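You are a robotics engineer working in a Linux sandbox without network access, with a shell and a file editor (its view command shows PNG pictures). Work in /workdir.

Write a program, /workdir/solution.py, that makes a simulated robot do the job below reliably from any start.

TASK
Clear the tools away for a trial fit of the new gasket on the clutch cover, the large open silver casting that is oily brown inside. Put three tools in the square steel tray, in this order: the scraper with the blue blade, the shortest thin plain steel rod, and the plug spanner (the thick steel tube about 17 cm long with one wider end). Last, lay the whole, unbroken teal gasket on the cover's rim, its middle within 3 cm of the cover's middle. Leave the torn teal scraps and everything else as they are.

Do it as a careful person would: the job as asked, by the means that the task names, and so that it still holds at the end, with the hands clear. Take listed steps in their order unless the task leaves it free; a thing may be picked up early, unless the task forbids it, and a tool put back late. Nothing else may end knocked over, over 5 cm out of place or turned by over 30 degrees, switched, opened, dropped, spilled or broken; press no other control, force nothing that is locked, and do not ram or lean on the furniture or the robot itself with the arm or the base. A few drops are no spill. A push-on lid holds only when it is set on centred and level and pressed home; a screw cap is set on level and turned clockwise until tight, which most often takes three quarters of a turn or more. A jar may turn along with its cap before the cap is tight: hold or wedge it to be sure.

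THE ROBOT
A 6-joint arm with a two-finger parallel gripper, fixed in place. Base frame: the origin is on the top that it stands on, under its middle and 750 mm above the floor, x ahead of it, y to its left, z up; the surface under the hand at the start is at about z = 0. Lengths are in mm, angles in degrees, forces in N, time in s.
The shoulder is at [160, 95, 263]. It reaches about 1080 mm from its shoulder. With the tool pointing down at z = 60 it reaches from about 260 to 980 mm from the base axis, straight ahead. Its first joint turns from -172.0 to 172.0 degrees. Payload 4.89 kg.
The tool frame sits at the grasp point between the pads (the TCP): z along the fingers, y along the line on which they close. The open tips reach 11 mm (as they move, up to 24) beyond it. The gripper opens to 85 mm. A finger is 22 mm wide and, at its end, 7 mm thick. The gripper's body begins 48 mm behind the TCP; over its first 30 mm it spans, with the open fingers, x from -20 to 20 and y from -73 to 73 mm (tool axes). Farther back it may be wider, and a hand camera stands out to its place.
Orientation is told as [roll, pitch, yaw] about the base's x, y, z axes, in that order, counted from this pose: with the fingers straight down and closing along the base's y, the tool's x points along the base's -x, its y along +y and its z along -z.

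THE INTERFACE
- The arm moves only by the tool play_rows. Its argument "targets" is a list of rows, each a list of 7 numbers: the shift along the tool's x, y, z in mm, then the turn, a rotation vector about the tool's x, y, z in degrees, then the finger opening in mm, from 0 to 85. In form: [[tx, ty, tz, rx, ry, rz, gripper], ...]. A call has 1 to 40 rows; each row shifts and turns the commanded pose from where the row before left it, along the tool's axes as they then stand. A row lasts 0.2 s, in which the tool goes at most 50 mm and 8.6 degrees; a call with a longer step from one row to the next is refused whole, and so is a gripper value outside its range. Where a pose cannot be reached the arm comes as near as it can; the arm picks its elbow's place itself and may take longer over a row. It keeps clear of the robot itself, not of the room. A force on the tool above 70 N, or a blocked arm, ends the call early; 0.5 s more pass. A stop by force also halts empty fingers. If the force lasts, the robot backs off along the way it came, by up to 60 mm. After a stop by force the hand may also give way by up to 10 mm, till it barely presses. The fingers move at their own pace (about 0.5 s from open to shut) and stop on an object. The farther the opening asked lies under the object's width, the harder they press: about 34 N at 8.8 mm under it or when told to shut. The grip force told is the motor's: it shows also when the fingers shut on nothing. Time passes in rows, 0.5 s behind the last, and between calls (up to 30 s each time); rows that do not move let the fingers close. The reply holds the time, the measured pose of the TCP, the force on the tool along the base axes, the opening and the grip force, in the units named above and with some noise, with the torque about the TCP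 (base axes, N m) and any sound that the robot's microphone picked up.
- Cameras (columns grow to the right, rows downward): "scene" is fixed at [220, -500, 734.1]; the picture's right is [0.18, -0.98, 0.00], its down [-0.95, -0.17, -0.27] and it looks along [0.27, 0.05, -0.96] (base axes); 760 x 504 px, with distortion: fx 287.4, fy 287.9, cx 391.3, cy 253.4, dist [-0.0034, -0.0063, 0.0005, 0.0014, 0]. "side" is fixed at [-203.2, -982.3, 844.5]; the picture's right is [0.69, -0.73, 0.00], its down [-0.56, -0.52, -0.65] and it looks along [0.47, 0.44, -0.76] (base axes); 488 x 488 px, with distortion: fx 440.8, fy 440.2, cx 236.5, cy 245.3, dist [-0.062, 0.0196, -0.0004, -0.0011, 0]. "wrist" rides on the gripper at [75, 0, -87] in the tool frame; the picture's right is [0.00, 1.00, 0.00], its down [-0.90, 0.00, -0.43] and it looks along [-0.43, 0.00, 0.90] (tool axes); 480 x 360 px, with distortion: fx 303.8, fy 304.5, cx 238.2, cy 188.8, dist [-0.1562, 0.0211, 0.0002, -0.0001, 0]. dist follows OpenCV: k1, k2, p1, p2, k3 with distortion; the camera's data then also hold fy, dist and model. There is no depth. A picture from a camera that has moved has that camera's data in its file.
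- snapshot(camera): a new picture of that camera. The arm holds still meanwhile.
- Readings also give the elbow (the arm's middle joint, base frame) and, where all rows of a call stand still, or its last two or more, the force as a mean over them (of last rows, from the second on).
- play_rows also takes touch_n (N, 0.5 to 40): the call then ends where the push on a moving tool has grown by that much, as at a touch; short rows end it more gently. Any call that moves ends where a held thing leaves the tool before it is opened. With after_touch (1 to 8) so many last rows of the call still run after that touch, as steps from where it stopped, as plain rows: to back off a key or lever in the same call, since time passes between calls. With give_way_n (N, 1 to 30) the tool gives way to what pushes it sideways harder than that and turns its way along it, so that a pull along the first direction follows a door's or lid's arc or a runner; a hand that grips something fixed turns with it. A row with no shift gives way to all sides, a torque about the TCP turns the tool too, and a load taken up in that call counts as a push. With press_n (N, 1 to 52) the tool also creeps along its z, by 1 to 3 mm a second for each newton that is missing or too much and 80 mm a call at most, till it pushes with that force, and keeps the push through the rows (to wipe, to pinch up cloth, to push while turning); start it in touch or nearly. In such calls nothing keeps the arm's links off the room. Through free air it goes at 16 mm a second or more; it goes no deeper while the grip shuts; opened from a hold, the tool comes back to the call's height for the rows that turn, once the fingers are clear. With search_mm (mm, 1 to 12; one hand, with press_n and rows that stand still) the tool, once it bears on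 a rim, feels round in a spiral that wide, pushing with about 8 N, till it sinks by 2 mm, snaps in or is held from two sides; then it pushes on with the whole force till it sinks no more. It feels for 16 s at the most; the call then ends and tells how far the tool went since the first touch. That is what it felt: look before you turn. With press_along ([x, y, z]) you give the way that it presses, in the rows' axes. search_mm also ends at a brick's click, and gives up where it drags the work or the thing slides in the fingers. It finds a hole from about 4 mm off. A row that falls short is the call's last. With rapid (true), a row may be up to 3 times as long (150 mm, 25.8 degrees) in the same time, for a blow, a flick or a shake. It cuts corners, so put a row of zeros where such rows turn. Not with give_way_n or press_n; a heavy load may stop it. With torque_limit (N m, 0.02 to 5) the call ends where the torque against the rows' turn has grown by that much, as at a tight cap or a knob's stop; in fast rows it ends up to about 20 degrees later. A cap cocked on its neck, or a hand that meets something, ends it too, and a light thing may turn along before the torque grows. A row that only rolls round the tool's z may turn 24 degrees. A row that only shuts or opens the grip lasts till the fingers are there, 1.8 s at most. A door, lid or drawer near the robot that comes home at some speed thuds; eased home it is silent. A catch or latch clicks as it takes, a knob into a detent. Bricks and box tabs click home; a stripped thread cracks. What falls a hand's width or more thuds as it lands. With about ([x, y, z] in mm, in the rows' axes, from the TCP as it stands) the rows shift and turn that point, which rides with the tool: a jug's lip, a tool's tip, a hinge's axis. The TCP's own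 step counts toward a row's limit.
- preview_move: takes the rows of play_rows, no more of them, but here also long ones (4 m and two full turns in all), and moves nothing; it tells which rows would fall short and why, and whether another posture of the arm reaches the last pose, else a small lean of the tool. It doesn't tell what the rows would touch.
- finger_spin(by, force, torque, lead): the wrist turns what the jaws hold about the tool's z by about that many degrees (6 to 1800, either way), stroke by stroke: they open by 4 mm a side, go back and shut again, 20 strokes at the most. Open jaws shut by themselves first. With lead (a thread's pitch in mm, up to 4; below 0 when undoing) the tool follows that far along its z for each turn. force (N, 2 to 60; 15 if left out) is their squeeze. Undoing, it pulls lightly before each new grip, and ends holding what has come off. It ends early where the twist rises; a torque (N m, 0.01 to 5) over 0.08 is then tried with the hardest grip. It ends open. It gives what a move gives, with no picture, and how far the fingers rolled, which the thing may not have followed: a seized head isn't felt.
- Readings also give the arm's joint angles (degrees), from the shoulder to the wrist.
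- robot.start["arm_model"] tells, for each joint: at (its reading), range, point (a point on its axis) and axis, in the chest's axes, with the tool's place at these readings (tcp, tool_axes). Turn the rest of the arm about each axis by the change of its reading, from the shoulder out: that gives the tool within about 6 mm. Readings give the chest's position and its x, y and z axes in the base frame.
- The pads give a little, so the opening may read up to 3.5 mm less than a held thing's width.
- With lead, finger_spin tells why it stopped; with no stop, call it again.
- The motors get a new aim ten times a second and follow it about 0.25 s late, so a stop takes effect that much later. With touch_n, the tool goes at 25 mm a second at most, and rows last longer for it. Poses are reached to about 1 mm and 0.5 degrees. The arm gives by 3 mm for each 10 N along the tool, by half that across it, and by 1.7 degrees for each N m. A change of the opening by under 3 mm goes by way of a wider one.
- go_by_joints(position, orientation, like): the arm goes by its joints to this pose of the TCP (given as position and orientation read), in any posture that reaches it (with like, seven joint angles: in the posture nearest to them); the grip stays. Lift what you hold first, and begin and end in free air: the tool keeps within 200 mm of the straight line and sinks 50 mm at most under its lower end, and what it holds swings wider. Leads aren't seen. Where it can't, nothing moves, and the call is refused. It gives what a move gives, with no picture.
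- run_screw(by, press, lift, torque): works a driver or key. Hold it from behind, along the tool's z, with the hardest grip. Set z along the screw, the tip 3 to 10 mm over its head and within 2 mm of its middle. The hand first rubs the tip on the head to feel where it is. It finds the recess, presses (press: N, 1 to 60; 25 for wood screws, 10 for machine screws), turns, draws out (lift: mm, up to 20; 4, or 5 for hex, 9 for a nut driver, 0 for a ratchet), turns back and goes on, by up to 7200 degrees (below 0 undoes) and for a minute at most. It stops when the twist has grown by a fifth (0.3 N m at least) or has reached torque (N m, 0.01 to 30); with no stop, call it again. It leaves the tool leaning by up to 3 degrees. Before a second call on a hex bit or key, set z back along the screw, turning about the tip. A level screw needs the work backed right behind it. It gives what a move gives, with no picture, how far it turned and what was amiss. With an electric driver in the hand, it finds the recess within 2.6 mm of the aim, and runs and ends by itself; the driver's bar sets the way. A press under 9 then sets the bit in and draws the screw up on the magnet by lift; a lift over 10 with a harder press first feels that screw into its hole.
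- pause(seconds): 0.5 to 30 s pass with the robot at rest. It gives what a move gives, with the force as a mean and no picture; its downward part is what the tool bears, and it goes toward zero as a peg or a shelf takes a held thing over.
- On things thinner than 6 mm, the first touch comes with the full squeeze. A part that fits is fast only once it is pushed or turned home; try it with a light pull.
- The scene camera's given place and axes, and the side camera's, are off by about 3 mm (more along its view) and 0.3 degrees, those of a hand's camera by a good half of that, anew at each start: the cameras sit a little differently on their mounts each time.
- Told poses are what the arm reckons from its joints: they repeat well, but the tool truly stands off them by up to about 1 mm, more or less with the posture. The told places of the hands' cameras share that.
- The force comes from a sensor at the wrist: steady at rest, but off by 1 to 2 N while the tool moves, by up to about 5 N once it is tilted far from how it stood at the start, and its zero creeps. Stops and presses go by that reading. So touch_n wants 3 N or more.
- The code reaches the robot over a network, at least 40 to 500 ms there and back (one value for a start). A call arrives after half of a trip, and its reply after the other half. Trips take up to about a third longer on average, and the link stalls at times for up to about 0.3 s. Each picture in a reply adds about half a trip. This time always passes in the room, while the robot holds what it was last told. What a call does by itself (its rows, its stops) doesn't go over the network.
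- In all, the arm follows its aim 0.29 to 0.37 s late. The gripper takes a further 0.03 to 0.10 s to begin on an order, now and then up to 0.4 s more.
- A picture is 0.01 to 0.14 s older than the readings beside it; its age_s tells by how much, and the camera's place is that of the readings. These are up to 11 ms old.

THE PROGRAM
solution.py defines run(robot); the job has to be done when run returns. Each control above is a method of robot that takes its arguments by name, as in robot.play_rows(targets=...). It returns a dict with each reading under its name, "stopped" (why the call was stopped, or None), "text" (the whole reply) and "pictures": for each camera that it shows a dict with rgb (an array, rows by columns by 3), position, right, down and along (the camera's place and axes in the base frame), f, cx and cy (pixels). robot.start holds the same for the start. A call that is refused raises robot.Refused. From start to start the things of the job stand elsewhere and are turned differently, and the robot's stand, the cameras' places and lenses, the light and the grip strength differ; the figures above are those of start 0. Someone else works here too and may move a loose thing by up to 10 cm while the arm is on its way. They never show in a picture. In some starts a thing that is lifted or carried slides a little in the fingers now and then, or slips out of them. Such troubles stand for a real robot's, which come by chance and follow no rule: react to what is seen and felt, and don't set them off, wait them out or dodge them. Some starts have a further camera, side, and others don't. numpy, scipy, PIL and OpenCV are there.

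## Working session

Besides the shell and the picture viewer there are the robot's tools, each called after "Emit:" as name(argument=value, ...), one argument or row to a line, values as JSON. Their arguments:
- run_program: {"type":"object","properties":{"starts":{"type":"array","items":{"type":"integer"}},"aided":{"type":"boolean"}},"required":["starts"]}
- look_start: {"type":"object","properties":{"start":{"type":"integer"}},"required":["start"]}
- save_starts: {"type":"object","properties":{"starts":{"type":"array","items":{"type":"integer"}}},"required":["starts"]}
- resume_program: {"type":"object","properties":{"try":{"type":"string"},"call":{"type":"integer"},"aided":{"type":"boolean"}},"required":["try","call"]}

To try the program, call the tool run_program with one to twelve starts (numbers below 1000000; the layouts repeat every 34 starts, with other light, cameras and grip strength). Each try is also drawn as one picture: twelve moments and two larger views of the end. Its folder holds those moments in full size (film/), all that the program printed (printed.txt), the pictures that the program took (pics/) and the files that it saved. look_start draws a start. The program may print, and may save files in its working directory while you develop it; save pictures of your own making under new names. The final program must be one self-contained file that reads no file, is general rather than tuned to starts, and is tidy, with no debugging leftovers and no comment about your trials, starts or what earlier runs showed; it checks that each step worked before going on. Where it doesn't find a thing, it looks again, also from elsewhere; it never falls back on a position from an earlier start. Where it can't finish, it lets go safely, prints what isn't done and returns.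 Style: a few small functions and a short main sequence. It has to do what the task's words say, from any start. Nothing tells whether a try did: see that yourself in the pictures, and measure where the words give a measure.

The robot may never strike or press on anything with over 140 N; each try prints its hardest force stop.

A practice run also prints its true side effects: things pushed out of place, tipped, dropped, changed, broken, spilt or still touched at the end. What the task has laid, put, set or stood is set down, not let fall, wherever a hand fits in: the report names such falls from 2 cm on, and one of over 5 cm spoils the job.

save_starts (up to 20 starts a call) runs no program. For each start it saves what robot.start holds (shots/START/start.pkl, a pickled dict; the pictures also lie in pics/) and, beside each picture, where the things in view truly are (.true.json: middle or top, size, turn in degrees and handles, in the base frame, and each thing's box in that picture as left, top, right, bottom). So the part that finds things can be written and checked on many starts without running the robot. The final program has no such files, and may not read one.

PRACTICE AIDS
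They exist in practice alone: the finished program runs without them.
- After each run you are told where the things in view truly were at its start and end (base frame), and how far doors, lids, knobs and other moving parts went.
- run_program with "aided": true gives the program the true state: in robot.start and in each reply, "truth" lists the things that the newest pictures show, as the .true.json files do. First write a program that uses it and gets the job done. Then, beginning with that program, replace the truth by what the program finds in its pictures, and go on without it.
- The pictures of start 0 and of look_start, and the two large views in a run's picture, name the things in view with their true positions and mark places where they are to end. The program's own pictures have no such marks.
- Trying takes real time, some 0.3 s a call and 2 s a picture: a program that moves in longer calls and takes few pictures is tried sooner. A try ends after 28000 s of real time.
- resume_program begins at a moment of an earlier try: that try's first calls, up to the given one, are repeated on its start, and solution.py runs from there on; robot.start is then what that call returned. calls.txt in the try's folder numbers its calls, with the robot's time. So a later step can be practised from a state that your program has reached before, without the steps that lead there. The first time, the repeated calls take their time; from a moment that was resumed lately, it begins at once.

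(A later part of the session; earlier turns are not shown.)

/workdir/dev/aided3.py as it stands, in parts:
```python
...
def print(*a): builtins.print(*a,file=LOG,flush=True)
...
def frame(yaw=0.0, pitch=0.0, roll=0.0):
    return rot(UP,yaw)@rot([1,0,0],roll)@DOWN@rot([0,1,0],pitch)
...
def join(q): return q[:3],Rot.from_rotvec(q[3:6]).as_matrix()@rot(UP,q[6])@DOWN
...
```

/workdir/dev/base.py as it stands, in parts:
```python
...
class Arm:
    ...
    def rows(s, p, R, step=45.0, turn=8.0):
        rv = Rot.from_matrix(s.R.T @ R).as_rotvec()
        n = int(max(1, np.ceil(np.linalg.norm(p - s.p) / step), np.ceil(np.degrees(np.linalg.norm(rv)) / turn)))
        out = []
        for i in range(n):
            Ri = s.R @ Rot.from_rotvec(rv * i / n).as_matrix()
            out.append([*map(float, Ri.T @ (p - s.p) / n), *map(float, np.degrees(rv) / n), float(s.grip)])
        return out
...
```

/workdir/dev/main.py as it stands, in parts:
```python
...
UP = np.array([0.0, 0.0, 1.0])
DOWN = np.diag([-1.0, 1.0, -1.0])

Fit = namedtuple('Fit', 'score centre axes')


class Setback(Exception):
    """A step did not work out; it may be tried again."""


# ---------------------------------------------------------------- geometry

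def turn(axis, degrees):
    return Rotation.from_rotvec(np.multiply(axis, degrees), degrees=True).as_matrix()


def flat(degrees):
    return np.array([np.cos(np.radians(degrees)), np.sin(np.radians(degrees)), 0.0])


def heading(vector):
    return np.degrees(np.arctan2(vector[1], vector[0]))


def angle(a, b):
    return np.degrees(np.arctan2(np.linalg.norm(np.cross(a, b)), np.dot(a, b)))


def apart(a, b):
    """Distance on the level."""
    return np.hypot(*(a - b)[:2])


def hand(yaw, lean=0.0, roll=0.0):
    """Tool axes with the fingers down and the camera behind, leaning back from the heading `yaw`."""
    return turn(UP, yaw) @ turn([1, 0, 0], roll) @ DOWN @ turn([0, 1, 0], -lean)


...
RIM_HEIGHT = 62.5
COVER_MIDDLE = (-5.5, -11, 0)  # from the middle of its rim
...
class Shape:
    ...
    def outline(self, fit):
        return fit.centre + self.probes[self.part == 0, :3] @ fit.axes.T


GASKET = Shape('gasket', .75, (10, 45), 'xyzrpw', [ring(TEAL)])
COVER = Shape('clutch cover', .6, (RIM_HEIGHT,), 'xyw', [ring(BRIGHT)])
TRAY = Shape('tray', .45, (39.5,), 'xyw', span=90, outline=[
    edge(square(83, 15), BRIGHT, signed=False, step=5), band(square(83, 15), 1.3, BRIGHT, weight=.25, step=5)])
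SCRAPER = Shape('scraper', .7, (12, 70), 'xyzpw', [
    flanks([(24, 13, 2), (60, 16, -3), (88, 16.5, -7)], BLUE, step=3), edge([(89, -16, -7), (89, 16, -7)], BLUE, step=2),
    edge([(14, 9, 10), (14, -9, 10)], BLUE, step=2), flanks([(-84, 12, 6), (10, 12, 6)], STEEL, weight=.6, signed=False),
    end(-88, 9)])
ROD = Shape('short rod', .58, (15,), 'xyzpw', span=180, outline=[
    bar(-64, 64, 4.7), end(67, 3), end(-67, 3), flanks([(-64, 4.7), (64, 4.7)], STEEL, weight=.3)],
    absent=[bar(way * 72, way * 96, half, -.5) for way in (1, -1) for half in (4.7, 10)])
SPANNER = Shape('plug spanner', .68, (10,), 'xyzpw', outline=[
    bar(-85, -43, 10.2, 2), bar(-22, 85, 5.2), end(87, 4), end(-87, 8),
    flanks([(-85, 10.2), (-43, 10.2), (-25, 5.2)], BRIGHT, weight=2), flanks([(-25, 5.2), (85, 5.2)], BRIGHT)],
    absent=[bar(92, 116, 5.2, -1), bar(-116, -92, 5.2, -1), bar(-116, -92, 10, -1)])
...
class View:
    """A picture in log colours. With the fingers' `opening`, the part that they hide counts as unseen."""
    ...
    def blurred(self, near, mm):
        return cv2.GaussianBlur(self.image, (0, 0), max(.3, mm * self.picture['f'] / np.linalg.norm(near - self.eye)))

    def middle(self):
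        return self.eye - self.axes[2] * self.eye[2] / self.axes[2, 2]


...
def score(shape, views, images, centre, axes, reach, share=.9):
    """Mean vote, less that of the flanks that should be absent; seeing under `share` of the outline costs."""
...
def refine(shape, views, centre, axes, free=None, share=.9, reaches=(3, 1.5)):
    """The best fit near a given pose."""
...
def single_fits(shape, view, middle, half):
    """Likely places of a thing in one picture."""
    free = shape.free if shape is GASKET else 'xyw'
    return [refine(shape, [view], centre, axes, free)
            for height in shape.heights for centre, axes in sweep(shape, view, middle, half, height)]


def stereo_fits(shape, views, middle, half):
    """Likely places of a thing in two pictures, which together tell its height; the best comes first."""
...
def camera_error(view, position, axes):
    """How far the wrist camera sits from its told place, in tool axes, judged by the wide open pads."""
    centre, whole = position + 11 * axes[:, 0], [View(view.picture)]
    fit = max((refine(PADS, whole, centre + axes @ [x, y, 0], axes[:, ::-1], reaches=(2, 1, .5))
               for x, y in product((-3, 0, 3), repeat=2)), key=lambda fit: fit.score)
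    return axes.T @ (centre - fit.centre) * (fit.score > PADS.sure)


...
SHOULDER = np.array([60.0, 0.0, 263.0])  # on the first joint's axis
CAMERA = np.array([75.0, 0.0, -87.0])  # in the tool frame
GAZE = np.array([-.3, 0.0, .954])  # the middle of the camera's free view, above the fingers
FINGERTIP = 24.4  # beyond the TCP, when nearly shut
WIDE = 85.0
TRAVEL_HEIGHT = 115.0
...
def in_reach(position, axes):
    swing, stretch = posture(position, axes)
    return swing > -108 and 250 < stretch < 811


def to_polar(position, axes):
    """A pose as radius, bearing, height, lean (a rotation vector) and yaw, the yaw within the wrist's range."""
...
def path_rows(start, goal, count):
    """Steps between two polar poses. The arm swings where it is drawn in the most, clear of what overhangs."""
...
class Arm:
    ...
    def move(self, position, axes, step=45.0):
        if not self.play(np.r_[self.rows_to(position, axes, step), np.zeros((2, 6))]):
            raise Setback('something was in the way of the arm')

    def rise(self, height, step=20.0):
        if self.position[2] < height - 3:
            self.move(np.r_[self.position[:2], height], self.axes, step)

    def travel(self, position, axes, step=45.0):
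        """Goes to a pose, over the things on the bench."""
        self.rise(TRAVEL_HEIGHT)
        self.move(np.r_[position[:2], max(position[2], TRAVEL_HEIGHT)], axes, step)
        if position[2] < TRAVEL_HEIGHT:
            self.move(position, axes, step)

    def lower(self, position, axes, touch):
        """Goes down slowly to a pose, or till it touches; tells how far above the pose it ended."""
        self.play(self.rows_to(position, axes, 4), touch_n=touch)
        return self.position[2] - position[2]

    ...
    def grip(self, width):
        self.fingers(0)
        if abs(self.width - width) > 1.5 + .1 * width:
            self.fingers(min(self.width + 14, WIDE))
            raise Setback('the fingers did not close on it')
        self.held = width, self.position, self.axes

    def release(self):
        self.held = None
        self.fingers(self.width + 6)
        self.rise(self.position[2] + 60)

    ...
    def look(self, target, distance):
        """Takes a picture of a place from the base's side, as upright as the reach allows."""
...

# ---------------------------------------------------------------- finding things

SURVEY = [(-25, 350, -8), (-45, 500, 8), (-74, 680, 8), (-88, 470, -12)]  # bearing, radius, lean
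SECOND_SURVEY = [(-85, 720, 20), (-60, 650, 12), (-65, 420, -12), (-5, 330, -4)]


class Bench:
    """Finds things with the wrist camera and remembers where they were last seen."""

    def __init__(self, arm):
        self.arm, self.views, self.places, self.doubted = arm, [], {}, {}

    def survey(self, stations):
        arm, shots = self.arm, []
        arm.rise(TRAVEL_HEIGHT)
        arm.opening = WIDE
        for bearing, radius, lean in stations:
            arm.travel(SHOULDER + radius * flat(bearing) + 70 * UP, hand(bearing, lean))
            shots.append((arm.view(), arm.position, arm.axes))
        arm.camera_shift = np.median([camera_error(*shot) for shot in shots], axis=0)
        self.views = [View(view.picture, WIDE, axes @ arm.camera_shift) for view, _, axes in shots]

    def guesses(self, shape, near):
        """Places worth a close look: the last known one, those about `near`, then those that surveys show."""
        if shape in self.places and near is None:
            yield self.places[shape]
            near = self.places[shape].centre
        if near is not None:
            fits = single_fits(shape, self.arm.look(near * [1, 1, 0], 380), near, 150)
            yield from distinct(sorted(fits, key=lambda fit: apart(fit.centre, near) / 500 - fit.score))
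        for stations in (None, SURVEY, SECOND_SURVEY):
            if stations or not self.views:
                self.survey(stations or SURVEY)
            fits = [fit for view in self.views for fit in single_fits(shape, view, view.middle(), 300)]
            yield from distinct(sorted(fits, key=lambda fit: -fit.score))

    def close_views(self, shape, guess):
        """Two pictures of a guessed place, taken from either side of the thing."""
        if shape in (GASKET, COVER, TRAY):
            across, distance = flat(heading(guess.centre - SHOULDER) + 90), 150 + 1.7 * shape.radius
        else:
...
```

View /workdir/view/m1.png

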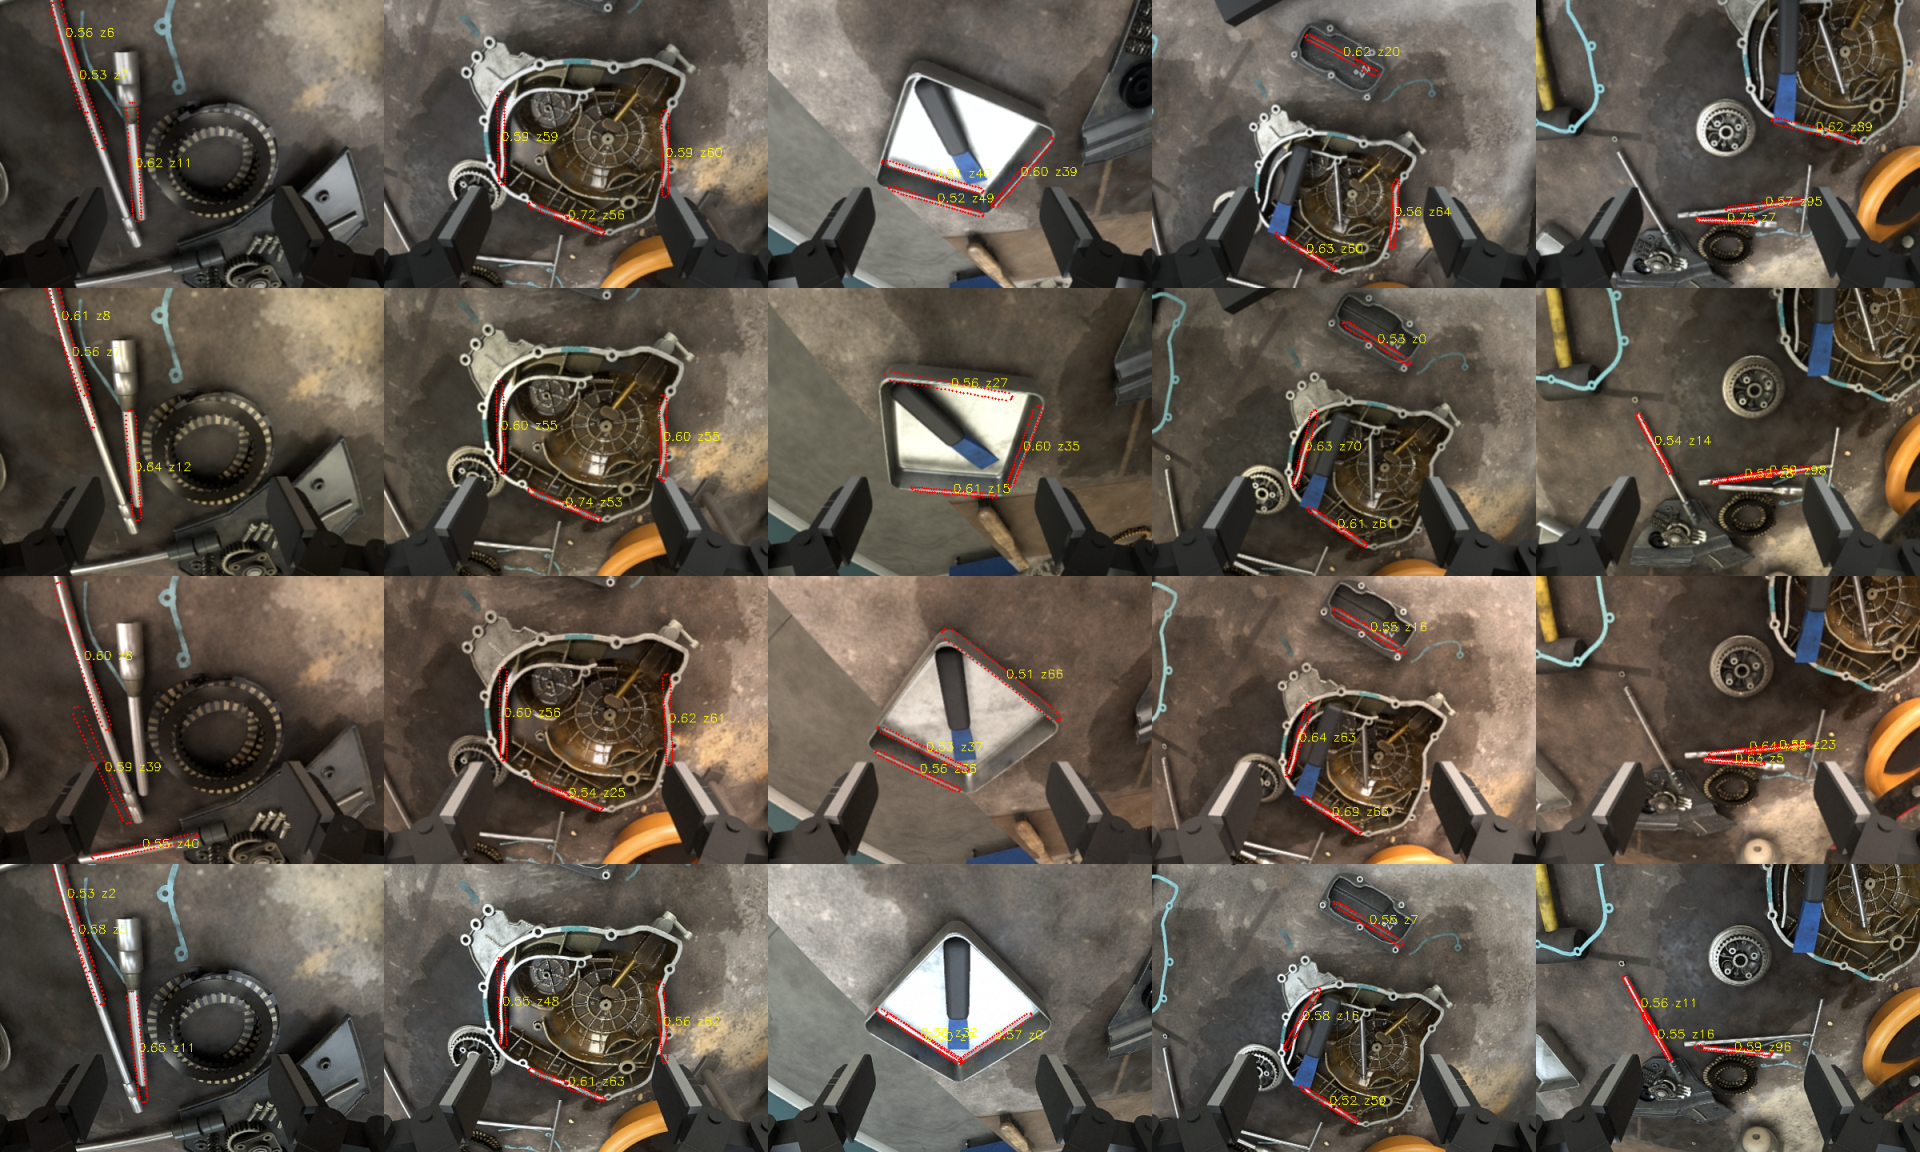

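```bash
cd /workdir/dev; python3 - <<'E'
s=open('main.py').read()
a=s.index("# ---------------------------------------------------------------- finding things")
s=s[:a]+'''# ---------------------------------------------------------------- finding things

SURVEY = [(-25, 350, -8), (-45, 500, 8), (-74, 680, 8), (-88, 470, -12)]  # bearing, radius, lean
SECOND_SURVEY = [(-85, 720, 20), (-60, 650, 12), (-65, 420, -12), (-5, 330, -4)]


def distinct(fits, merit):
    """The three best fits that are plausible and lie in different places."""
    kept = []
    for fit in sorted(fits, key=merit, reverse=True):
        if fit.score > .35 and all(apart(fit.centre, other.centre) > 30 for other in kept):
            kept.append(fit)
    return kept[:3]


class Bench:
    """Finds things with the wrist camera and remembers where they were last seen."""

    def __init__(self, arm):
        self.arm, self.views, self.places, self.doubted = arm, [], {}, {}

    def survey(self, stations):
        """Takes wide pictures of the bench, which also show how the camera sits on its mount."""
        arm, shots = self.arm, []
        arm.open_wide()
        for bearing, radius, lean in stations:
            arm.travel(SHOULDER + radius * flat(bearing) + 70 * UP, hand(bearing, lean))
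            shots.append((arm.view(), arm.position, arm.axes))
        arm.camera_shift = np.median([camera_error(*shot) for shot in shots], axis=0)
        self.views = [View(view.picture, WIDE, axes @ arm.camera_shift) for view, _, axes in shots]

    def expect(self, shape, position):
        """Notes that a thing should be somewhere near a place."""
        self.places[shape] = Fit(0, position * [1, 1, 0], np.eye(3))

    def guesses(self, shape):
        """Places worth a close look: the last known one, those around it, then those that surveys show."""
        last = self.places.get(shape)
        if last and last.score:
            yield last
        if last:
            fits = single_fits(shape, self.arm.look(last.centre, 400), last.centre, 170)
            yield from distinct(fits, lambda fit: fit.score - apart(fit.centre, last.centre) / 500)
        for stations in ([] if last else [None]) + [SURVEY, SECOND_SURVEY]:
            if stations:
                self.survey(stations)
            fits = [fit for view in self.views for fit in single_fits(shape, view, view.middle(), 300)]
            yield from distinct(fits, lambda fit: fit.score)

    def close_views(self, shape, guess):
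        """Two pictures of a guessed place, taken from either side of the thing."""
        if shape in (GASKET, COVER, TRAY):
            across, distance = flat(heading(guess.centre - SHOULDER) + 90), 150 + 1.7 * shape.radius
        else:
            across, distance = flat(heading(guess.axes[:, 1])), 235
        return [self.arm.look(guess.centre + side * across, distance) for side in (45, -45)]

    def convinces(self, shape, fit):
        """Rims and other shafts resemble the rod: it must lie low, and match better outside the cover's bowl."""
        if shape is not ROD:
            return fit.score > shape.sure
        in_bowl = apart(fit.centre, self.places[COVER].centre) < 80
        return fit.centre[2] < 45 and fit.score > shape.sure + (0 if in_bowl else .1)

    def find(self, shape):
        for guess in self.guesses(shape):
            for fit in stereo_fits(shape, self.close_views(shape, guess), guess.centre, 50):
                if self.convinces(shape, fit):
                    self.places[shape] = fit
                    return fit
        raise Setback(f'the {shape.name} was not found')

    def confirm(self, shape):
        """Checks from where the hand is that a thing has not been moved, unless a close look has settled that."""
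        found, doubted = self.places[shape], self.doubted.get(shape)
        fit = refine(shape, [self.arm.view()], found.centre, found.axes, 'xyw', share=.25)
        if fit.score > .42 and apart(fit.centre, found.centre) < 9:
            return
        if doubted is None or apart(doubted.centre, found.centre) > 5:
            self.doubted[shape] = found
            raise Setback(f'the {shape.name} was not where it had been seen')


# ---------------------------------------------------------------- the tools

# grip: where along the tool; width, opening: of the fingers; depth: of their tips under the tool's axis;
# lean: of the hand; slot: place and heading in the tray, whose y axis points away from the robot
Tool = namedtuple('Tool', 'shape grip width opening depth lean slot')
TOOLS = [Tool(SCRAPER, -52, 28, 44, 10, 5, (-4, -4, 45)),
         Tool(ROD, -12, 9.7, 20, 12, 12, (23, -25, 45)),
         Tool(SPANNER, -58, 19.7, 34, 9.5, 0, (18.7, -.3, 124.5))]


def tool_pose(tool, point, yaw, least_lean):
    """The hand's pose at a tool's grip point, and its lean, which is no more than the reach calls for."""
    for extra, roll in sorted(product(range(0, 36, 2), range(-36, 37, 2)), key=lambda o: o[0] ** 2 + 1.5 * o[1] ** 2):
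        lean = least_lean + extra
        axes = hand(yaw, lean, roll)
        beyond = (tool.depth - 11 * abs(np.sin(np.radians(lean)))) / np.cos(np.radians(lean))
        position = point - (FINGERTIP - beyond) * axes[:, 2]
        if in_reach(position, axes) and in_reach(position + 80 * UP, axes):
            return position, axes, lean
    raise Setback(f'the {tool.shape.name} is out of reach')


def pick_tool(arm, bench, tool):
    """Grips a tool; gives the hand's lean at which the tool hangs level."""
    fit = bench.find(tool.shape)
    along = fit.axes[:, 0]
    if tool.shape.span == 180 and along @ (fit.centre - SHOULDER) < 0:
        along = -along
    point = fit.centre + tool.grip * along
    if point[2] < tool.depth + 5:
        point[2] = tool.depth + .5
    position, axes, lean = tool_pose(tool, point, heading(along), tool.lean)
    arm.reach_over(position + 45 * UP, axes, tool.opening)
    bench.confirm(tool.shape)
    if arm.lower(position, axes, 5) > 12:
        raise Setback('the fingers came down on something')
    arm.grip(tool.shape, tool.width)
    return lean - 90 + angle(along, UP)


def slot(tray, tool):
    """A tool's grip point and heading at its place in the tray."""
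    away = heading(tray.centre - SHOULDER)
    ahead = away + (heading(tray.axes[:, 0]) - away + 45) % 90 - 45
    way, (x, y, turned) = 1 if ahead > away else -1, tool.slot
    centre = np.r_[tray.centre[:2], tool.depth + 5] + x * flat(ahead - 90 * way) + y * flat(ahead)
    yaw = ahead + way * (turned - 90)
    return centre + tool.grip * flat(yaw), yaw


def lies_in_tray(bench, tool):
    tray = bench.find(TRAY)
    for fit in stereo_fits(tool.shape, bench.close, np.r_[tray.centre[:2], 12], 60):
        inside = np.abs((tool.shape.outline(fit) - tray.centre) @ tray.axes)[:, :2].max() < 90
        if inside and fit.score > .5 * tool.shape.sure and fit.centre[2] < 36:
            return True
    return False


def stow(tool, arm, bench):
    """Takes a tool to the tray and sets it down in there."""
    if tool.shape is ROD and ROD not in bench.places:
        bench.expect(ROD, bench.find(COVER).centre)
    tray = bench.recall(TRAY)
    lean = pick_tool(arm, bench, tool)
    position, axes, _ = tool_pose(tool, *slot(tray, tool), lean)
    arm.travel(position + 80 * UP, axes, step=35)
    bench.confirm(TRAY)
    if arm.lower(position - 10 * UP, axes, 9) > 34:
        raise Setback('it met the rim of the tray')
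    arm.release()
    if not lies_in_tray(bench, tool):
        raise Setback(f'the {tool.shape.name} was not seen in the tray')


# ---------------------------------------------------------------- the gasket

PINCHES = [(95.5, -55, 66), (122, 28, 66)]  # straight parts of its strip: x, y, heading
PINCH_DEPTH = 12.0


def pinch_pose(fit, pinch, depth):
    x, y, yaw = pinch
    axes = fit.axes @ hand(yaw)
    return fit.centre + fit.axes @ [x, y, 0] - (FINGERTIP - depth) * axes[:, 2], axes


def pick_gasket(arm, bench):
    """Pinches the gasket's strip; gives the pinch, and the gasket's pose in the tool frame."""
    fit = bench.find(GASKET)
    pinch = next((pinch for pinch in PINCHES if in_reach(*pinch_pose(fit, pinch, PINCH_DEPTH))), PINCHES[0])
    position, axes = pinch_pose(fit, pinch, PINCH_DEPTH)
    position[2] = max(position[2], FINGERTIP - 2)
    arm.reach_over(position + 70 * UP, axes, 26)
    bench.confirm(GASKET)
    if arm.lower(position, axes, 4) > 14:
        raise Setback('the fingers came down on something')
    arm.grip(GASKET, 6.4)
    return pinch, Fit(fit.score, arm.axes.T @ (fit.centre - arm.position), arm.axes.T @ fit.axes)


def check_level(arm, hold):
    """Raises a setback where the scene camera shows the held gasket hanging down from the pinch."""
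    view = View(arm.robot.snapshot(camera='scene')['pictures']['scene'])
    pivot, images = np.array([0, 0, hold.centre[2]]), [view.blurred(arm.position, 2)]

    def match(sag, x, y):
        axes = arm.axes @ turn([1, 0, 0], sag)
        centre = arm.position + arm.axes @ pivot + axes @ (hold.centre - pivot) + [x, y, 0] @ view.axes
        return score(GASKET, [view], images, centre, axes @ hold.axes, 4)

    level, hanging = (max(match(*trial) for trial in product(sags, *[range(-6, 7, 3)] * 2))
                      for sags in (range(0, 12, 3), range(12, 70, 3)))
    if hanging > level + .1:
        raise Setback('the gasket hangs down')


def lay_gasket(arm, bench):
    """Lays the gasket on the cover's rim, hole over hole."""
    cover = bench.find(COVER)
    pinch, hold = pick_gasket(arm, bench)
    position, axes = pinch_pose(cover, pinch, 0)
    arm.rise(position[2] + 140, step=10)
    check_level(arm, hold)
    arm.move(position + 140 * UP, axes, step=25)
    check_level(arm, hold)
    bench.confirm(COVER)
    if arm.lower(position - 10 * UP, axes, 4) > 22:
        raise Setback('the gasket met something above the rim')
    arm.release()
    bench.places[GASKET] = cover
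    fit = bench.find(GASKET)
    on_rim = abs(fit.centre[2] - RIM_HEIGHT) < 7 and angle(fit.axes[:, 2], UP) < 5
    if not on_rim or apart(fit.centre, cover.centre + cover.axes @ COVER_MIDDLE) > 27:
        raise Setback('the gasket does not lie true on the rim')


# ---------------------------------------------------------------- the job

def persist(step, arm, bench):
    """Tries a step a few times, freeing the hand after each setback; tells whether it was done."""
    for _ in range(5):
        try:
            step(arm, bench)
            return True
        except Setback as setback:
            print(f'Setback: {setback}')
            if isinstance(setback, Slip):
                bench.expect(setback.shape, arm.position)
            arm.free_hand()
    return False


def run(robot):
    arm = Arm(robot)
    bench = Bench(arm)
    steps = [(f'put the {tool.shape.name} in the tray', partial(stow, tool)) for tool in TOOLS]
    steps.append(('lay the gasket on the cover', lay_gasket))
    while steps and persist(steps[0][1], arm, bench):
        print('Done:', steps.pop(0)[0])
    if steps:
        print('Not done:', '; '.join(name for name, _ in steps))
'''
open('main.py','w').write(s)
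E
grep -n "class Arm" -A95 main.py | head -5
```

```text
351:class Arm:
352-    def __init__(self, robot):
353-        self.robot, self.opening, self.camera_shift = robot, WIDE, np.zeros(3)
354-        self.held = None  # the width of what it holds, and the pose where that was taken
355-        self.note(robot.start)
```

```bash
cd /workdir/dev; python3 - <<'E'
s=open('main.py').read()
a=s.index("class Arm:"); b=s.index("# ---------------------------------------------------------------- finding things")
s=s[:a]+'''class Arm:
    def __init__(self, robot):
        self.robot, self.opening, self.camera_shift, self.held = robot, WIDE, np.zeros(3), None
        self.note(robot.start)

    def note(self, reading):
        self.position, self.width = np.array(reading['position'], float), reading['gripper_width']
        self.axes = Rotation.from_euler('xyz', reading['orientation'], degrees=True).as_matrix() @ DOWN

    def play(self, rows, **options):
        """Plays rows and tells whether they all ran; the loss of a held thing raises Slip."""
        for first in range(0, len(rows), 40):
            targets = [[*map(float, row), float(self.opening)] for row in rows[first:first + 40]]
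            reply = self.robot.play_rows(targets=targets, **options)
            self.note(reply)
            if self.held and self.width < self.held.width / 2:
                shape, self.held = self.held.shape, None
                raise Slip(shape)
            if reply['stopped']:
                return False
        return True

    def rows_to(self, position, axes, step):
        start, goal = to_polar(self.position, self.axes), to_polar(position, axes)
        sizes = np.linalg.norm(path_rows(start, goal, 20).reshape(-1, 2, 3), axis=2)
        return path_rows(start, goal, int(20.5 * (sizes / [step, 8]).max()) + 1)

    def move(self, position, axes, step=45.0):
        if not self.play(np.r_[self.rows_to(position, axes, step), np.zeros((2, 6))]):
            raise Setback('the arm was stopped on its way')

    def lower(self, position, axes, touch):
        """Goes down slowly to a pose, or till it touches; tells how far above the pose it ended."""
        self.play(self.rows_to(position, axes, 4), touch_n=touch)
        return self.position[2] - position[2]

    def rise(self, height, step=20.0):
        if self.position[2] < height - 3:
            self.move(np.r_[self.position[:2], height], self.axes, step)

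    def travel(self, position, axes, opening, step=45.0):
        """Goes to a pose, over the things on the bench, setting the fingers on the way."""
        self.rise(TRAVEL_HEIGHT)
        self.opening = opening
        self.move(np.r_[position[:2], max(position[2], TRAVEL_HEIGHT)], axes, step)
        if position[2] < TRAVEL_HEIGHT - 3:
            self.lower(position, axes, 6)

    def fingers(self, opening):
        self.opening = opening
        self.play(np.zeros((2, 6)))

    def grip(self, shape, width):
        before = self.opening
        self.fingers(0)
        if abs(self.width - width) > 1.5 + .1 * width:
            self.fingers(before)
            raise Setback(f'the fingers did not close on the {shape.name}')
        self.held = Hold(shape, width, self.position, self.axes)

    def release(self):
        self.held = None
        self.fingers(self.width + 6)
        self.rise(self.position[2] + 60)

    def put_back(self):
        """Sets a held thing down where it was taken or, if the way there is blocked, where the hand is."""
        if self.held:
            position, axes = self.held.position, self.held.axes
            height = max(self.position[2], position[2] + 90, TRAVEL_HEIGHT)
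            self.play(self.rows_to(np.r_[self.position[:2], height], self.axes, 15))
            if not self.play(self.rows_to(np.r_[position[:2], height], axes, 25)):
                position, axes = np.r_[self.position[:2], FINGERTIP], self.axes
            self.lower(position, axes, 6)
            self.release()

    def view(self):
        picture = self.robot.snapshot(camera='wrist')['pictures']['wrist']
        return View(picture, self.opening, self.axes @ self.camera_shift)

    def look(self, target, distance):
        """Takes a picture of a place from the base's side, as upright as the reach allows."""
        for swing, lean in product((0, -30, -60), (4, 10, -4, 16, -12, 22, 28, 34, 40)):
            axes = hand(heading(target - SHOULDER) + swing, lean)
            position = target - axes @ (distance * GAZE + CAMERA)
            if in_reach(position, axes):
                self.travel(position, axes, WIDE)
                break
        return self.view()


'''+s[b:]
s=s.replace('''Fit = namedtuple('Fit', 'score centre axes')
''','''Fit = namedtuple('Fit', 'score centre axes')
Hold = namedtuple('Hold', 'shape width position axes')  # a held thing, and the hand's pose as it took it
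''')
s=s.replace('''    """A step did not work out; it may be tried again."""
''','''    """A step did not work out; it may be tried again."""


class Slip(Setback):
    def __init__(self, shape):
        super().__init__(f'the {shape.name} slipped out of the fingers')
        self.shape = shape
''')
s=s.replace('''        arm.open_wide()
''','').replace("hand(bearing, lean))","hand(bearing, lean), WIDE)")
s=s.replace('''        for stations in ([] if last else [None]) + [SURVEY, SECOND_SURVEY]:
            if stations:
                self.survey(stations)
            fits = [fit for view in self.views for fit in single_fits(shape, view, view.middle(), 300)]
            yield from distinct(fits, lambda fit: fit.score)
''','''        else:
            yield from self.spotted(shape)
        for stations in (SURVEY, SECOND_SURVEY):
            self.survey(stations)
            yield from self.spotted(shape)
''')
s=s.replace('''    def guesses(self, shape):''','''    def spotted(self, shape):
        fits = [fit for view in self.views for fit in single_fits(shape, view, view.middle(), 300)]
        return distinct(fits, lambda fit: fit.score)

    def guesses(self, shape):''')
s=s.replace("self.arm, self.views, self.places, self.doubted = arm, [], {}, {}","self.arm, self.views, self.close, self.places, self.doubted = arm, [], [], {}, {}")
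s=s.replace('''            for fit in stereo_fits(shape, self.close_views(shape, guess), guess.centre, 50):''','''            self.close = self.close_views(shape, guess)
            for fit in stereo_fits(shape, self.close, guess.centre, 50):''')
s=s.replace("arm.reach_over(","arm.travel(").replace("arm.travel(position + 80 * UP, axes, step=35)","arm.travel(position + 80 * UP, axes, 0, step=35)")
a=s.index("def lies_in_tray"); b=s.index("# ---------------------------------------------------------------- the gasket")
s=s[:a]+'''def stow_tool(tool, arm, bench):
    """Takes a tool to the tray and sets it down in there."""
    tray = bench.find(TRAY)
    if tool.shape is ROD and ROD not in bench.places:
        bench.expect(ROD, bench.find(COVER).centre)
    lean = pick_tool(arm, bench, tool)
    position, axes, _ = tool_pose(tool, *slot(tray, tool), lean)
    arm.travel(position + 80 * UP, axes, 0, step=35)
    bench.confirm(TRAY)
    if arm.lower(position - 10 * UP, axes, 9) > 34:
        raise Setback(f'the {tool.shape.name} met the rim of the tray')
    arm.release()
    bench.expect(tool.shape, tray.centre)


def check_tool(tool, bench):
    tray = bench.find(TRAY)
    for fit in stereo_fits(tool.shape, bench.close, np.r_[tray.centre[:2], 12], 60):
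        inside = np.abs((tool.shape.outline(fit) - tray.centre) @ tray.axes)[:, :2].max() < 90
        if inside and fit.centre[2] < 36 and fit.score > .5 * tool.shape.sure:
            return
    raise Setback(f'the {tool.shape.name} was not seen in the tray')


'''+s[b:]
a=s.index("    fit = bench.find(GASKET)\n    on_rim")
s=s[:a]+'''

def check_gasket(bench):
    fit, cover = bench.find(GASKET), bench.places.get(COVER)
    on_rim = abs(fit.centre[2] - RIM_HEIGHT) < 7 and angle(fit.axes[:, 2], UP) < 5
    if not (on_rim and apart(fit.centre, cover.centre + cover.axes @ COVER_MIDDLE) < 27):
        raise Setback('the gasket does not lie true on the rim')


# ---------------------------------------------------------------- the job

def works(bench, action):
    """Runs an action and tells whether it went through. A thing that slipped is expected where the hand is."""
    try:
        action()
        return True
    except Setback as setback:
        print(f'Setback: {setback}')
        if isinstance(setback, Slip):
            bench.expect(setback.shape, bench.arm.position)
        return False


def persist(bench, action, check):
    """Tries an action a few times, freeing the hand after each setback; tells whether its check holds."""
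    for _ in range(5):
        if works(bench, action) and works(bench, check):
            return True
        works(bench, bench.arm.put_back)
    return works(bench, check)


def run(robot):
    arm = Arm(robot)
    bench = Bench(arm)
    steps = [(f'put the {tool.shape.name} in the tray', partial(stow_tool, tool, arm, bench),
              partial(check_tool, tool, bench)) for tool in TOOLS]
    steps.append(('lay the gasket on the cover', partial(lay_gasket, arm, bench), partial(check_gasket, bench)))
    while steps and persist(bench, *steps[0][1:]):
        print('Done:', steps.pop(0)[0])
    if steps:
        print('Not done:', '; '.join(step[0] for step in steps))
'''
s=s.replace("PINCHES = [(95.5, -55, 66), (122, 28, 66)]","PINCHES = [(97.5, -52, 68), (122, 28, 66)]").replace("(10, 45), 'xyzrpw'","(3, 23, 43, 63), 'xyzrpw'")
open('main.py','w').write(s)
E
cat > tail.py <<'E'


# ================= practice-only logging =================
import json as _json, time as _time, builtins as _b
_LOG=open('log.txt','w'); _SN=open('snaps.jsonl','w'); _T={}; _S=dict(t=0,n=0)
_N={SCRAPER:('blue plastic scraper',0),ROD:('short steel bar',28.3),SPANNER:('long plug spanner',-95.5),GASKET:('new cover gasket',0),COVER:('clutch cover',0),TRAY:('steel soaking tray',0)}
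np.set_printoptions(precision=1,suppress=True,linewidth=200)
def log(*a): _b.print('%6.1f #%d'%(_S['t'],_S['n']),*a,file=_LOG,flush=True)
def print(*a): log(*a); _b.print(*a)
class _Proxy:
    def __init__(s,r): s.r=r; s.start=r.start; s.Refused=r.Refused; s.see(r.start); s.last=r.start
    def see(s,r):
        _S['t']=r.get('t') or _S['t']
        for t in r.get('truth') or []: _T[t['name']]=t
        return r
    def play_rows(s,**k):
        _S['n']+=1; r=s.last=s.see(s.r.play_rows(**k))
        if r['stopped'] and 'changed by as much' not in r['stopped']: log('STOP',r['stopped'][:90],r['position'],r['ft_force'])
        if 'short' in r['text']: log('SHORT',r['position'],r['text'][:200].replace('\n',' '))
        return r
    def snapshot(s,camera):
        _S['n']+=1; r=s.see(s.r.snapshot(camera=camera)); a=_S['arm']
        _SN.write(_json.dumps(dict(cam=camera,w=a.opening,p=list(a.position),R=a.axes.tolist(),shift=list(a.camera_shift),truth=[_T[n] for n,_ in _N.values() if n in _T]))+'\n'); _SN.flush(); return r
def _err(shape,f):
    n,off=_N[shape]; out='%s s%.2f at %s yaw %.1f tilt %.1f'%(shape.name,f.score,f.centre,heading(f.axes[:,0]),angle(f.axes[:,2],UP))
    if n in _T:
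        t=_T[n]; c=np.array(t['centre']); A=turn(UP,t['yaw']+off)
        if shape is COVER: c=c+A@[5.5,11,0]; c[2]=62.5
        if shape is TRAY: c[2]=39.5
        out+=' ERR %s %.1f'%(A.T@(f.centre-c),(heading(f.axes[:,0])-t['yaw']-off+shape.span/2)%shape.span-shape.span/2)
    return out
def _wrap(owner,name,after):
    f=owner[name] if isinstance(owner,dict) else getattr(owner,name)
    def g(*a,**k):
        r=f(*a,**k); after(r,*a,**k); return r
    owner.__setitem__(name,g) if isinstance(owner,dict) else setattr(owner,name,g)
G=globals()
_wrap(G,'stereo_fits',lambda r,shape,*a: log('  stereo',_err(shape,r[0]),'others',[round(float(f.score),2) for f in r[1:] if apart(f.centre,r[0].centre)>15]))
_wrap(G,'distinct',lambda r,*a: log('  guesses',[(round(float(f.score),2),*f.centre.round().astype(int).tolist()) for f in r]))
_wrap(G,'refine',lambda r,shape,views,c,*a,**k: k.get('share')==.25 and log('  confirm',shape.name,'s%.2f moved %.1f'%(r.score,apart(r.centre,c))))
_wrap(G,'tool_pose',lambda r,*a: log('  pose',r[0],'lean %.0f tilt %.0f'%(r[2],angle(r[1][:,2],-UP))))
_wrap(Arm,'lower',lambda r,a,p,*x: log('  lower gap %.1f'%r,a.position,a.robot.last['ft_force']))
_wrap(Arm,'fingers',lambda r,a,o: log('  fingers %.0f -> %.1f'%(o,a.width),a.robot.last['finger_force'],a.robot.last['ft_force']))
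_wrap(Arm,'move',lambda r,a,p,*x,**k: np.linalg.norm(a.position-p)>2.5 and log('  OFF',a.position-p,p))
_wrap(Bench,'survey',lambda r,b,*a: log('survey shift',b.arm.camera_shift))
_wrap(Arm,'__init__',lambda r,a,*x: _S.update(arm=a))
_run=run
def run(robot):
    t0=_time.process_time(); _run(_Proxy(robot)); log('end cpu %.0f'%(_time.process_time()-t0))
E
cat main.py tail.py > ../solution.py; cd /tmp; python3 -c "
import sys; sys.path.insert(0,'/workdir'); import solution" ; wc -l /workdir/dev/main.py; python3 -m pyflakes /workdir/dev/main.py 2>&1 | head
```

```text
707 /workdir/dev/main.py
python3.13: No module named pyflakes
```

Emit:
run_program(
  starts=[30],
  aided=true,
)

```text
start 30: the program ran to its end; ended at 261 s after 112 calls; force stops 0; side effects: none; picture: runs/014_start30/film.png
truly, at the start (base frame, mm): blue plastic scraper middle [451.0, -229.0, 73.0], turned -45.0 degrees; steel soaking tray middle [319.0, -911.0, 20.0], turned -96.0 degrees; short steel bar middle [507.0, -164.0, 24.0], turned -49.0 degrees; long plug spanner middle [632.0, -521.0, 10.0], turned -45.0 degrees; new cover gasket middle [124.0, -493.0, 43.0], turned -45.0 degrees; clutch cover middle [489.0, -182.0, 31.0], turned -45.0 degrees; rubber mallet middle [127.0, -481.0, 29.0], turned -45.0 degrees
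truly, at the end (base frame, mm): blue plastic scraper middle [310.0, -910.0, 15.0], turned -50.0 degrees; steel soaking tray middle [318.0, -910.0, 20.0], turned -96.0 degrees; short steel bar middle [342.0, -888.0, 9.0], turned -78.0 degrees; long plug spanner middle [340.0, -918.0, 26.0], turned -32.0 degrees; new cover gasket middle [498.0, -174.0, 63.0], turned -45.0 degrees; clutch cover middle [489.0, -182.0, 31.0], turned -45.0 degrees; folding footrest middle [639.0, -157.0, 303.0], turned to -0.0 degrees (shut 0.0, open 80.0); rear brake pedal middle [691.0, -282.0, 264.0], turned to -0.0 degrees (shut 0.0, open 11.0); clutch release lever middle [476.0, -50.0, 31.0], turned to -0.0 degrees (shut 0.0, open 35.0); gasket scrap middle [274.0, -207.0, 1.0], turned -45.0 degrees; black breather cover middle [292.0, -63.0, 10.0], turned -45.0 degrees; clutch hub middle [471.0, -377.0, 16.0], turned -45.0 degrees; torn gasket strip middle [394.0, 29.0, 1.0], turned -45.0 degrees
truly, parts that move: folding footrest turns from 0 (shut) to 80 (open) degrees: -0 at the start, -0 to -0 on the way, -0 at the end; clutch release lever turns from 0 (shut) to 35 (open) degrees: -0 at the start, -0 to -0 on the way, -0 at the end; rear brake pedal turns from 0 (shut) to 11 (open) degrees: -0 at the start, -0 to -0 on the way, -0 at the end; yellow oil pump gear turns from 0 (shut) to 360 (open) degrees: 0 at the start, 0 to 0 on the way, 0 at the end
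Done: put the scraper in the tray
Done: put the short rod in the tray
Done: put the plug spanner in the tray
Done: lay the gasket on the cover
```

```bash
cd /workdir; cat runs/014_start30/log.txt | cut -c1-200
```

```text
   0.0 #0   guesses []
  16.2 #8 survey shift [ 0.4 -0.8 -1. ]
  16.2 #8   guesses [(0.67, 316, -907, 40), (0.42, 319, -873, 40)]
  24.5 #12   stereo tray s0.81 at [ 316.6 -909.3   39.5] yaw 84.3 tilt 0.0 ERR [-1.5 -2.5  0. ] 0.3 others [0.48, 0.48, 0.42, 0.42]
  24.5 #12   guesses [(0.9, 450, -230, 70), (0.77, 476, -252, 12), (0.6, 549, -326, 12)]
  35.7 #13   OFF [ 0.9 -0.7  2.3] [ 477.  -195.4  207.2]
  38.2 #16   stereo scraper s0.94 at [ 448.8 -228.4   74.9] yaw -45.0 tilt 0.8 ERR [-2.  -1.1  1.9] 0.0 others [0.65, 0.65, 0.43]
  38.2 #16   pose [ 411.1 -190.7   90.9] lean 5 tilt 5
  41.2 #18   confirm scraper s0.93 moved 2.3
  45.0 #19   lower gap 0.6 [ 411.6 -190.9   91.5] [-0.8, 0.1, 0.0]
  46.5 #20   fingers 0 -> 27.9 32.1 [-1.1, 0.1, 0.4]
  46.5 #20   pose [ 279.1 -863.5   30.4] lean 6 tilt 6
  56.0 #23   lower gap 0.1 [ 279.9 -864.6  110.5] [-0.7, -0.5, -0.6]
  56.0 #24   confirm tray s0.66 moved 3.7
  62.2 #25   lower gap 12.8 [ 279.4 -864.6   33.2] [-0.2, 0.1, 1.0]
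  63.8 #26   fingers 34 -> 34.0 0.1 [0.4, -0.1, -0.2]
  72.0 #32   stereo tray s0.78 at [ 316.9 -908.4   39.5] yaw 84.3 tilt 0.0 ERR [-2.4 -2.3  0. ] 0.3 others [0.49, 0.49, 0.42]
  72.0 #32   stereo scraper s0.94 at [ 311.8 -903.9   17.1] yaw -50.7 tilt 1.0 ERR [-4.6  0.9  2.1] 0.3 others [0.47, 0.42, 0.42, 0.41]
  72.0 #32 Done: put the scraper in the tray
  77.4 #36   stereo tray s0.82 at [ 316.8 -909.5   39.5] yaw 84.3 tilt 0.0 ERR [-1.3 -2.3  0. ] 0.3 others [0.5, 0.49, 0.43, 0.43]
  77.4 #36   guesses [(0.88, 499, -176, 62), (0.38, 116, -490, 62)]
  86.6 #37   OFF [ 1.7 -1.   1.9] [ 456.6 -116.8  343.3]
  88.9 #40   stereo clutch cover s0.95 at [ 499.2 -176.2   62.5] yaw -44.8 tilt 0.0 ERR [-2.4  0.3  0. ] 0.2 others [0.26, 0.24, 0.23, 0.22]
  91.5 #42   guesses [(0.8, 511, -167, 15), (0.71, 429, -270, 15), (0.72, 612, -277, 15)]
  96.7 #46   stereo short rod s0.79 at [ 505.8 -163.8   25.4] yaw 159.0 tilt 0.2 ERR [-1.2 -0.2  1.4] -0.3 others [0.41]
  96.7 #46   pose [ 491.8 -158.4   39.5] lean 12 tilt 12
 102.2 #48   lower gap -0.7 [ 492.2 -158.    83.8] [0.0, 0.0, 0.8]
 102.2 #49   confirm short rod s0.62 moved 1.5
 106.0 #50   lower gap 0.8 [ 491.8 -158.    40.3] [-0.1, -0.3, 0.7]
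 107.6 #51   fingers 0 -> 10.1 32.6 [-1.0, -0.9, 0.2]
 107.6 #51   pose [ 332.7 -875.3   31.1] lean 12 tilt 12
 118.1 #54   lower gap -0.1 [ 332.5 -875.9  111. ] [-0.3, 1.2, -1.4]
 118.1 #55   confirm tray s0.74 moved 0.9
 124.3 #56   lower gap 8.5 [ 332.6 -875.8   29.6] [0.8, 0.2, 1.1]
 125.9 #57   fingers 16 -> 15.5 0.1 [0.0, -0.2, 0.2]
 133.9 #63   stereo tray s0.82 at [ 316.7 -909.1   39.5] yaw 84.3 tilt 0.0 ERR [-1.7 -2.5  0. ] 0.3 others [0.49, 0.49, 0.42, 0.3]
 133.9 #63   stereo short rod s0.56 at [ 323.7 -869.8   53. ] yaw 129.3 tilt 1.0 ERR [-26.5  -1.5  44. ] -1.0 others [0.46, 0.4, 0.38]
 133.9 #63 Done: put the short rod in the tray
 139.6 #67   stereo tray s0.83 at [ 316.7 -909.3   39.5] yaw 84.2 tilt 0.0 ERR [-1.4 -2.5  0. ] 0.2 others [0.5, 0.49, 0.42, 0.36]
 139.6 #67   guesses [(0.84, 633, -515, 10), (0.59, 458, -242, 10), (0.59, 144, -501, 10)]
 150.3 #71   stereo plug spanner s0.87 at [ 633.6 -515.2    9.4] yaw -141.3 tilt 0.7 ERR [-4.9 -3.5 -0.6] -0.8 others [0.65, 0.52, 0.49, 0.41]
 150.3 #71   pose [ 678.8 -478.9   24.9] lean 0 tilt 0
 158.9 #73   lower gap -0.2 [ 679.1 -478.5   69.7] [-0.3, 0.1, 0.6]
 158.9 #74   confirm plug spanner s0.64 moved 2.1
 162.7 #75   lower gap -0.2 [ 679.2 -478.4   24.7] [0.3, 0.6, -0.6]
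 164.2 #76   fingers 0 -> 19.5 32.1 [0.8, -0.1, 1.0]
 164.2 #76   pose [ 372.6 -866.    29.6] lean 1 tilt 2
 172.9 #78   OFF [ 1.3 -1.3  2.6] [ 372.6 -866.   115. ]
 174.5 #79   lower gap -0.0 [ 371.8 -865.6  109.6] [0.2, -0.2, -1.1]
 174.5 #80   confirm tray s0.83 moved 3.0
 180.9 #81   lower gap 12.1 [ 374.1 -867.7   31.7] [0.9, -0.7, 0.4]
 182.7 #82   fingers 26 -> 25.6 0.1 [-0.3, 0.2, -0.1]
 191.8 #88   stereo tray s0.82 at [ 316.3 -908.8   39.5] yaw 84.3 tilt 0.0 ERR [-1.  -1.8  0. ] 0.3 others [0.47, 0.46, 0.42, 0.42]
 191.8 #88   stereo plug spanner s0.53 at [ 329.4 -892.2    5.7] yaw 129.1 tilt 3.8 ERR [-14.  -24.1 -20.3] -103.4 others [0.42, 0.4, 0.33, 0.19]
 191.8 #88 Done: put the plug spanner in the tray
 199.5 #89   OFF [ 2.2 -0.6 -2.7] [ 456.9 -117.   343.3]
 201.7 #92   stereo clutch cover s0.95 at [ 499.2 -176.    62.5] yaw -44.7 tilt 0.0 ERR [-2.5  0.4  0. ] 0.3 others [0.26, 0.26, 0.25, 0.24]
 201.7 #92   guesses [(0.97, 123, -491, 43), (0.8, 500, -175, 62), (0.45, 532, -183, 25)]
 217.5 #96   stereo gasket s0.97 at [ 122.6 -490.6   42.8] yaw -45.1 tilt 6.5 ERR [-2.7  0.7 -0.2] -0.1 others [0.31, 0.31, 0.29, 0.26]
 223.2 #98   confirm gasket s0.99 moved 3.3
 228.4 #99   lower gap -0.5 [ 153.9 -594.6   66.4] [0.0, 0.2, -0.1]
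 230.0 #100   fingers 0 -> 6.3 30.8 [-0.1, 0.3, 0.0]
 242.0 #105   confirm clutch cover s0.71 moved 0.5
 251.6 #106   lower gap 10.0 [ 531.3 -280.2   86.9] [-0.7, 0.4, 1.6]
 253.1 #107   fingers 12 -> 12.0 0.2 [0.2, 0.1, 0.2]
 260.3 #112   stereo gasket s0.91 at [ 498.  -174.4   61.8] yaw -44.2 tilt 0.3 ERR [ 0.3 -0.2 -1.2] 0.8 others [0.36, 0.35, 0.27, 0.25]
 260.3 #112 Done: lay the gasket on the cover
 260.3 #112 end cpu 31
```

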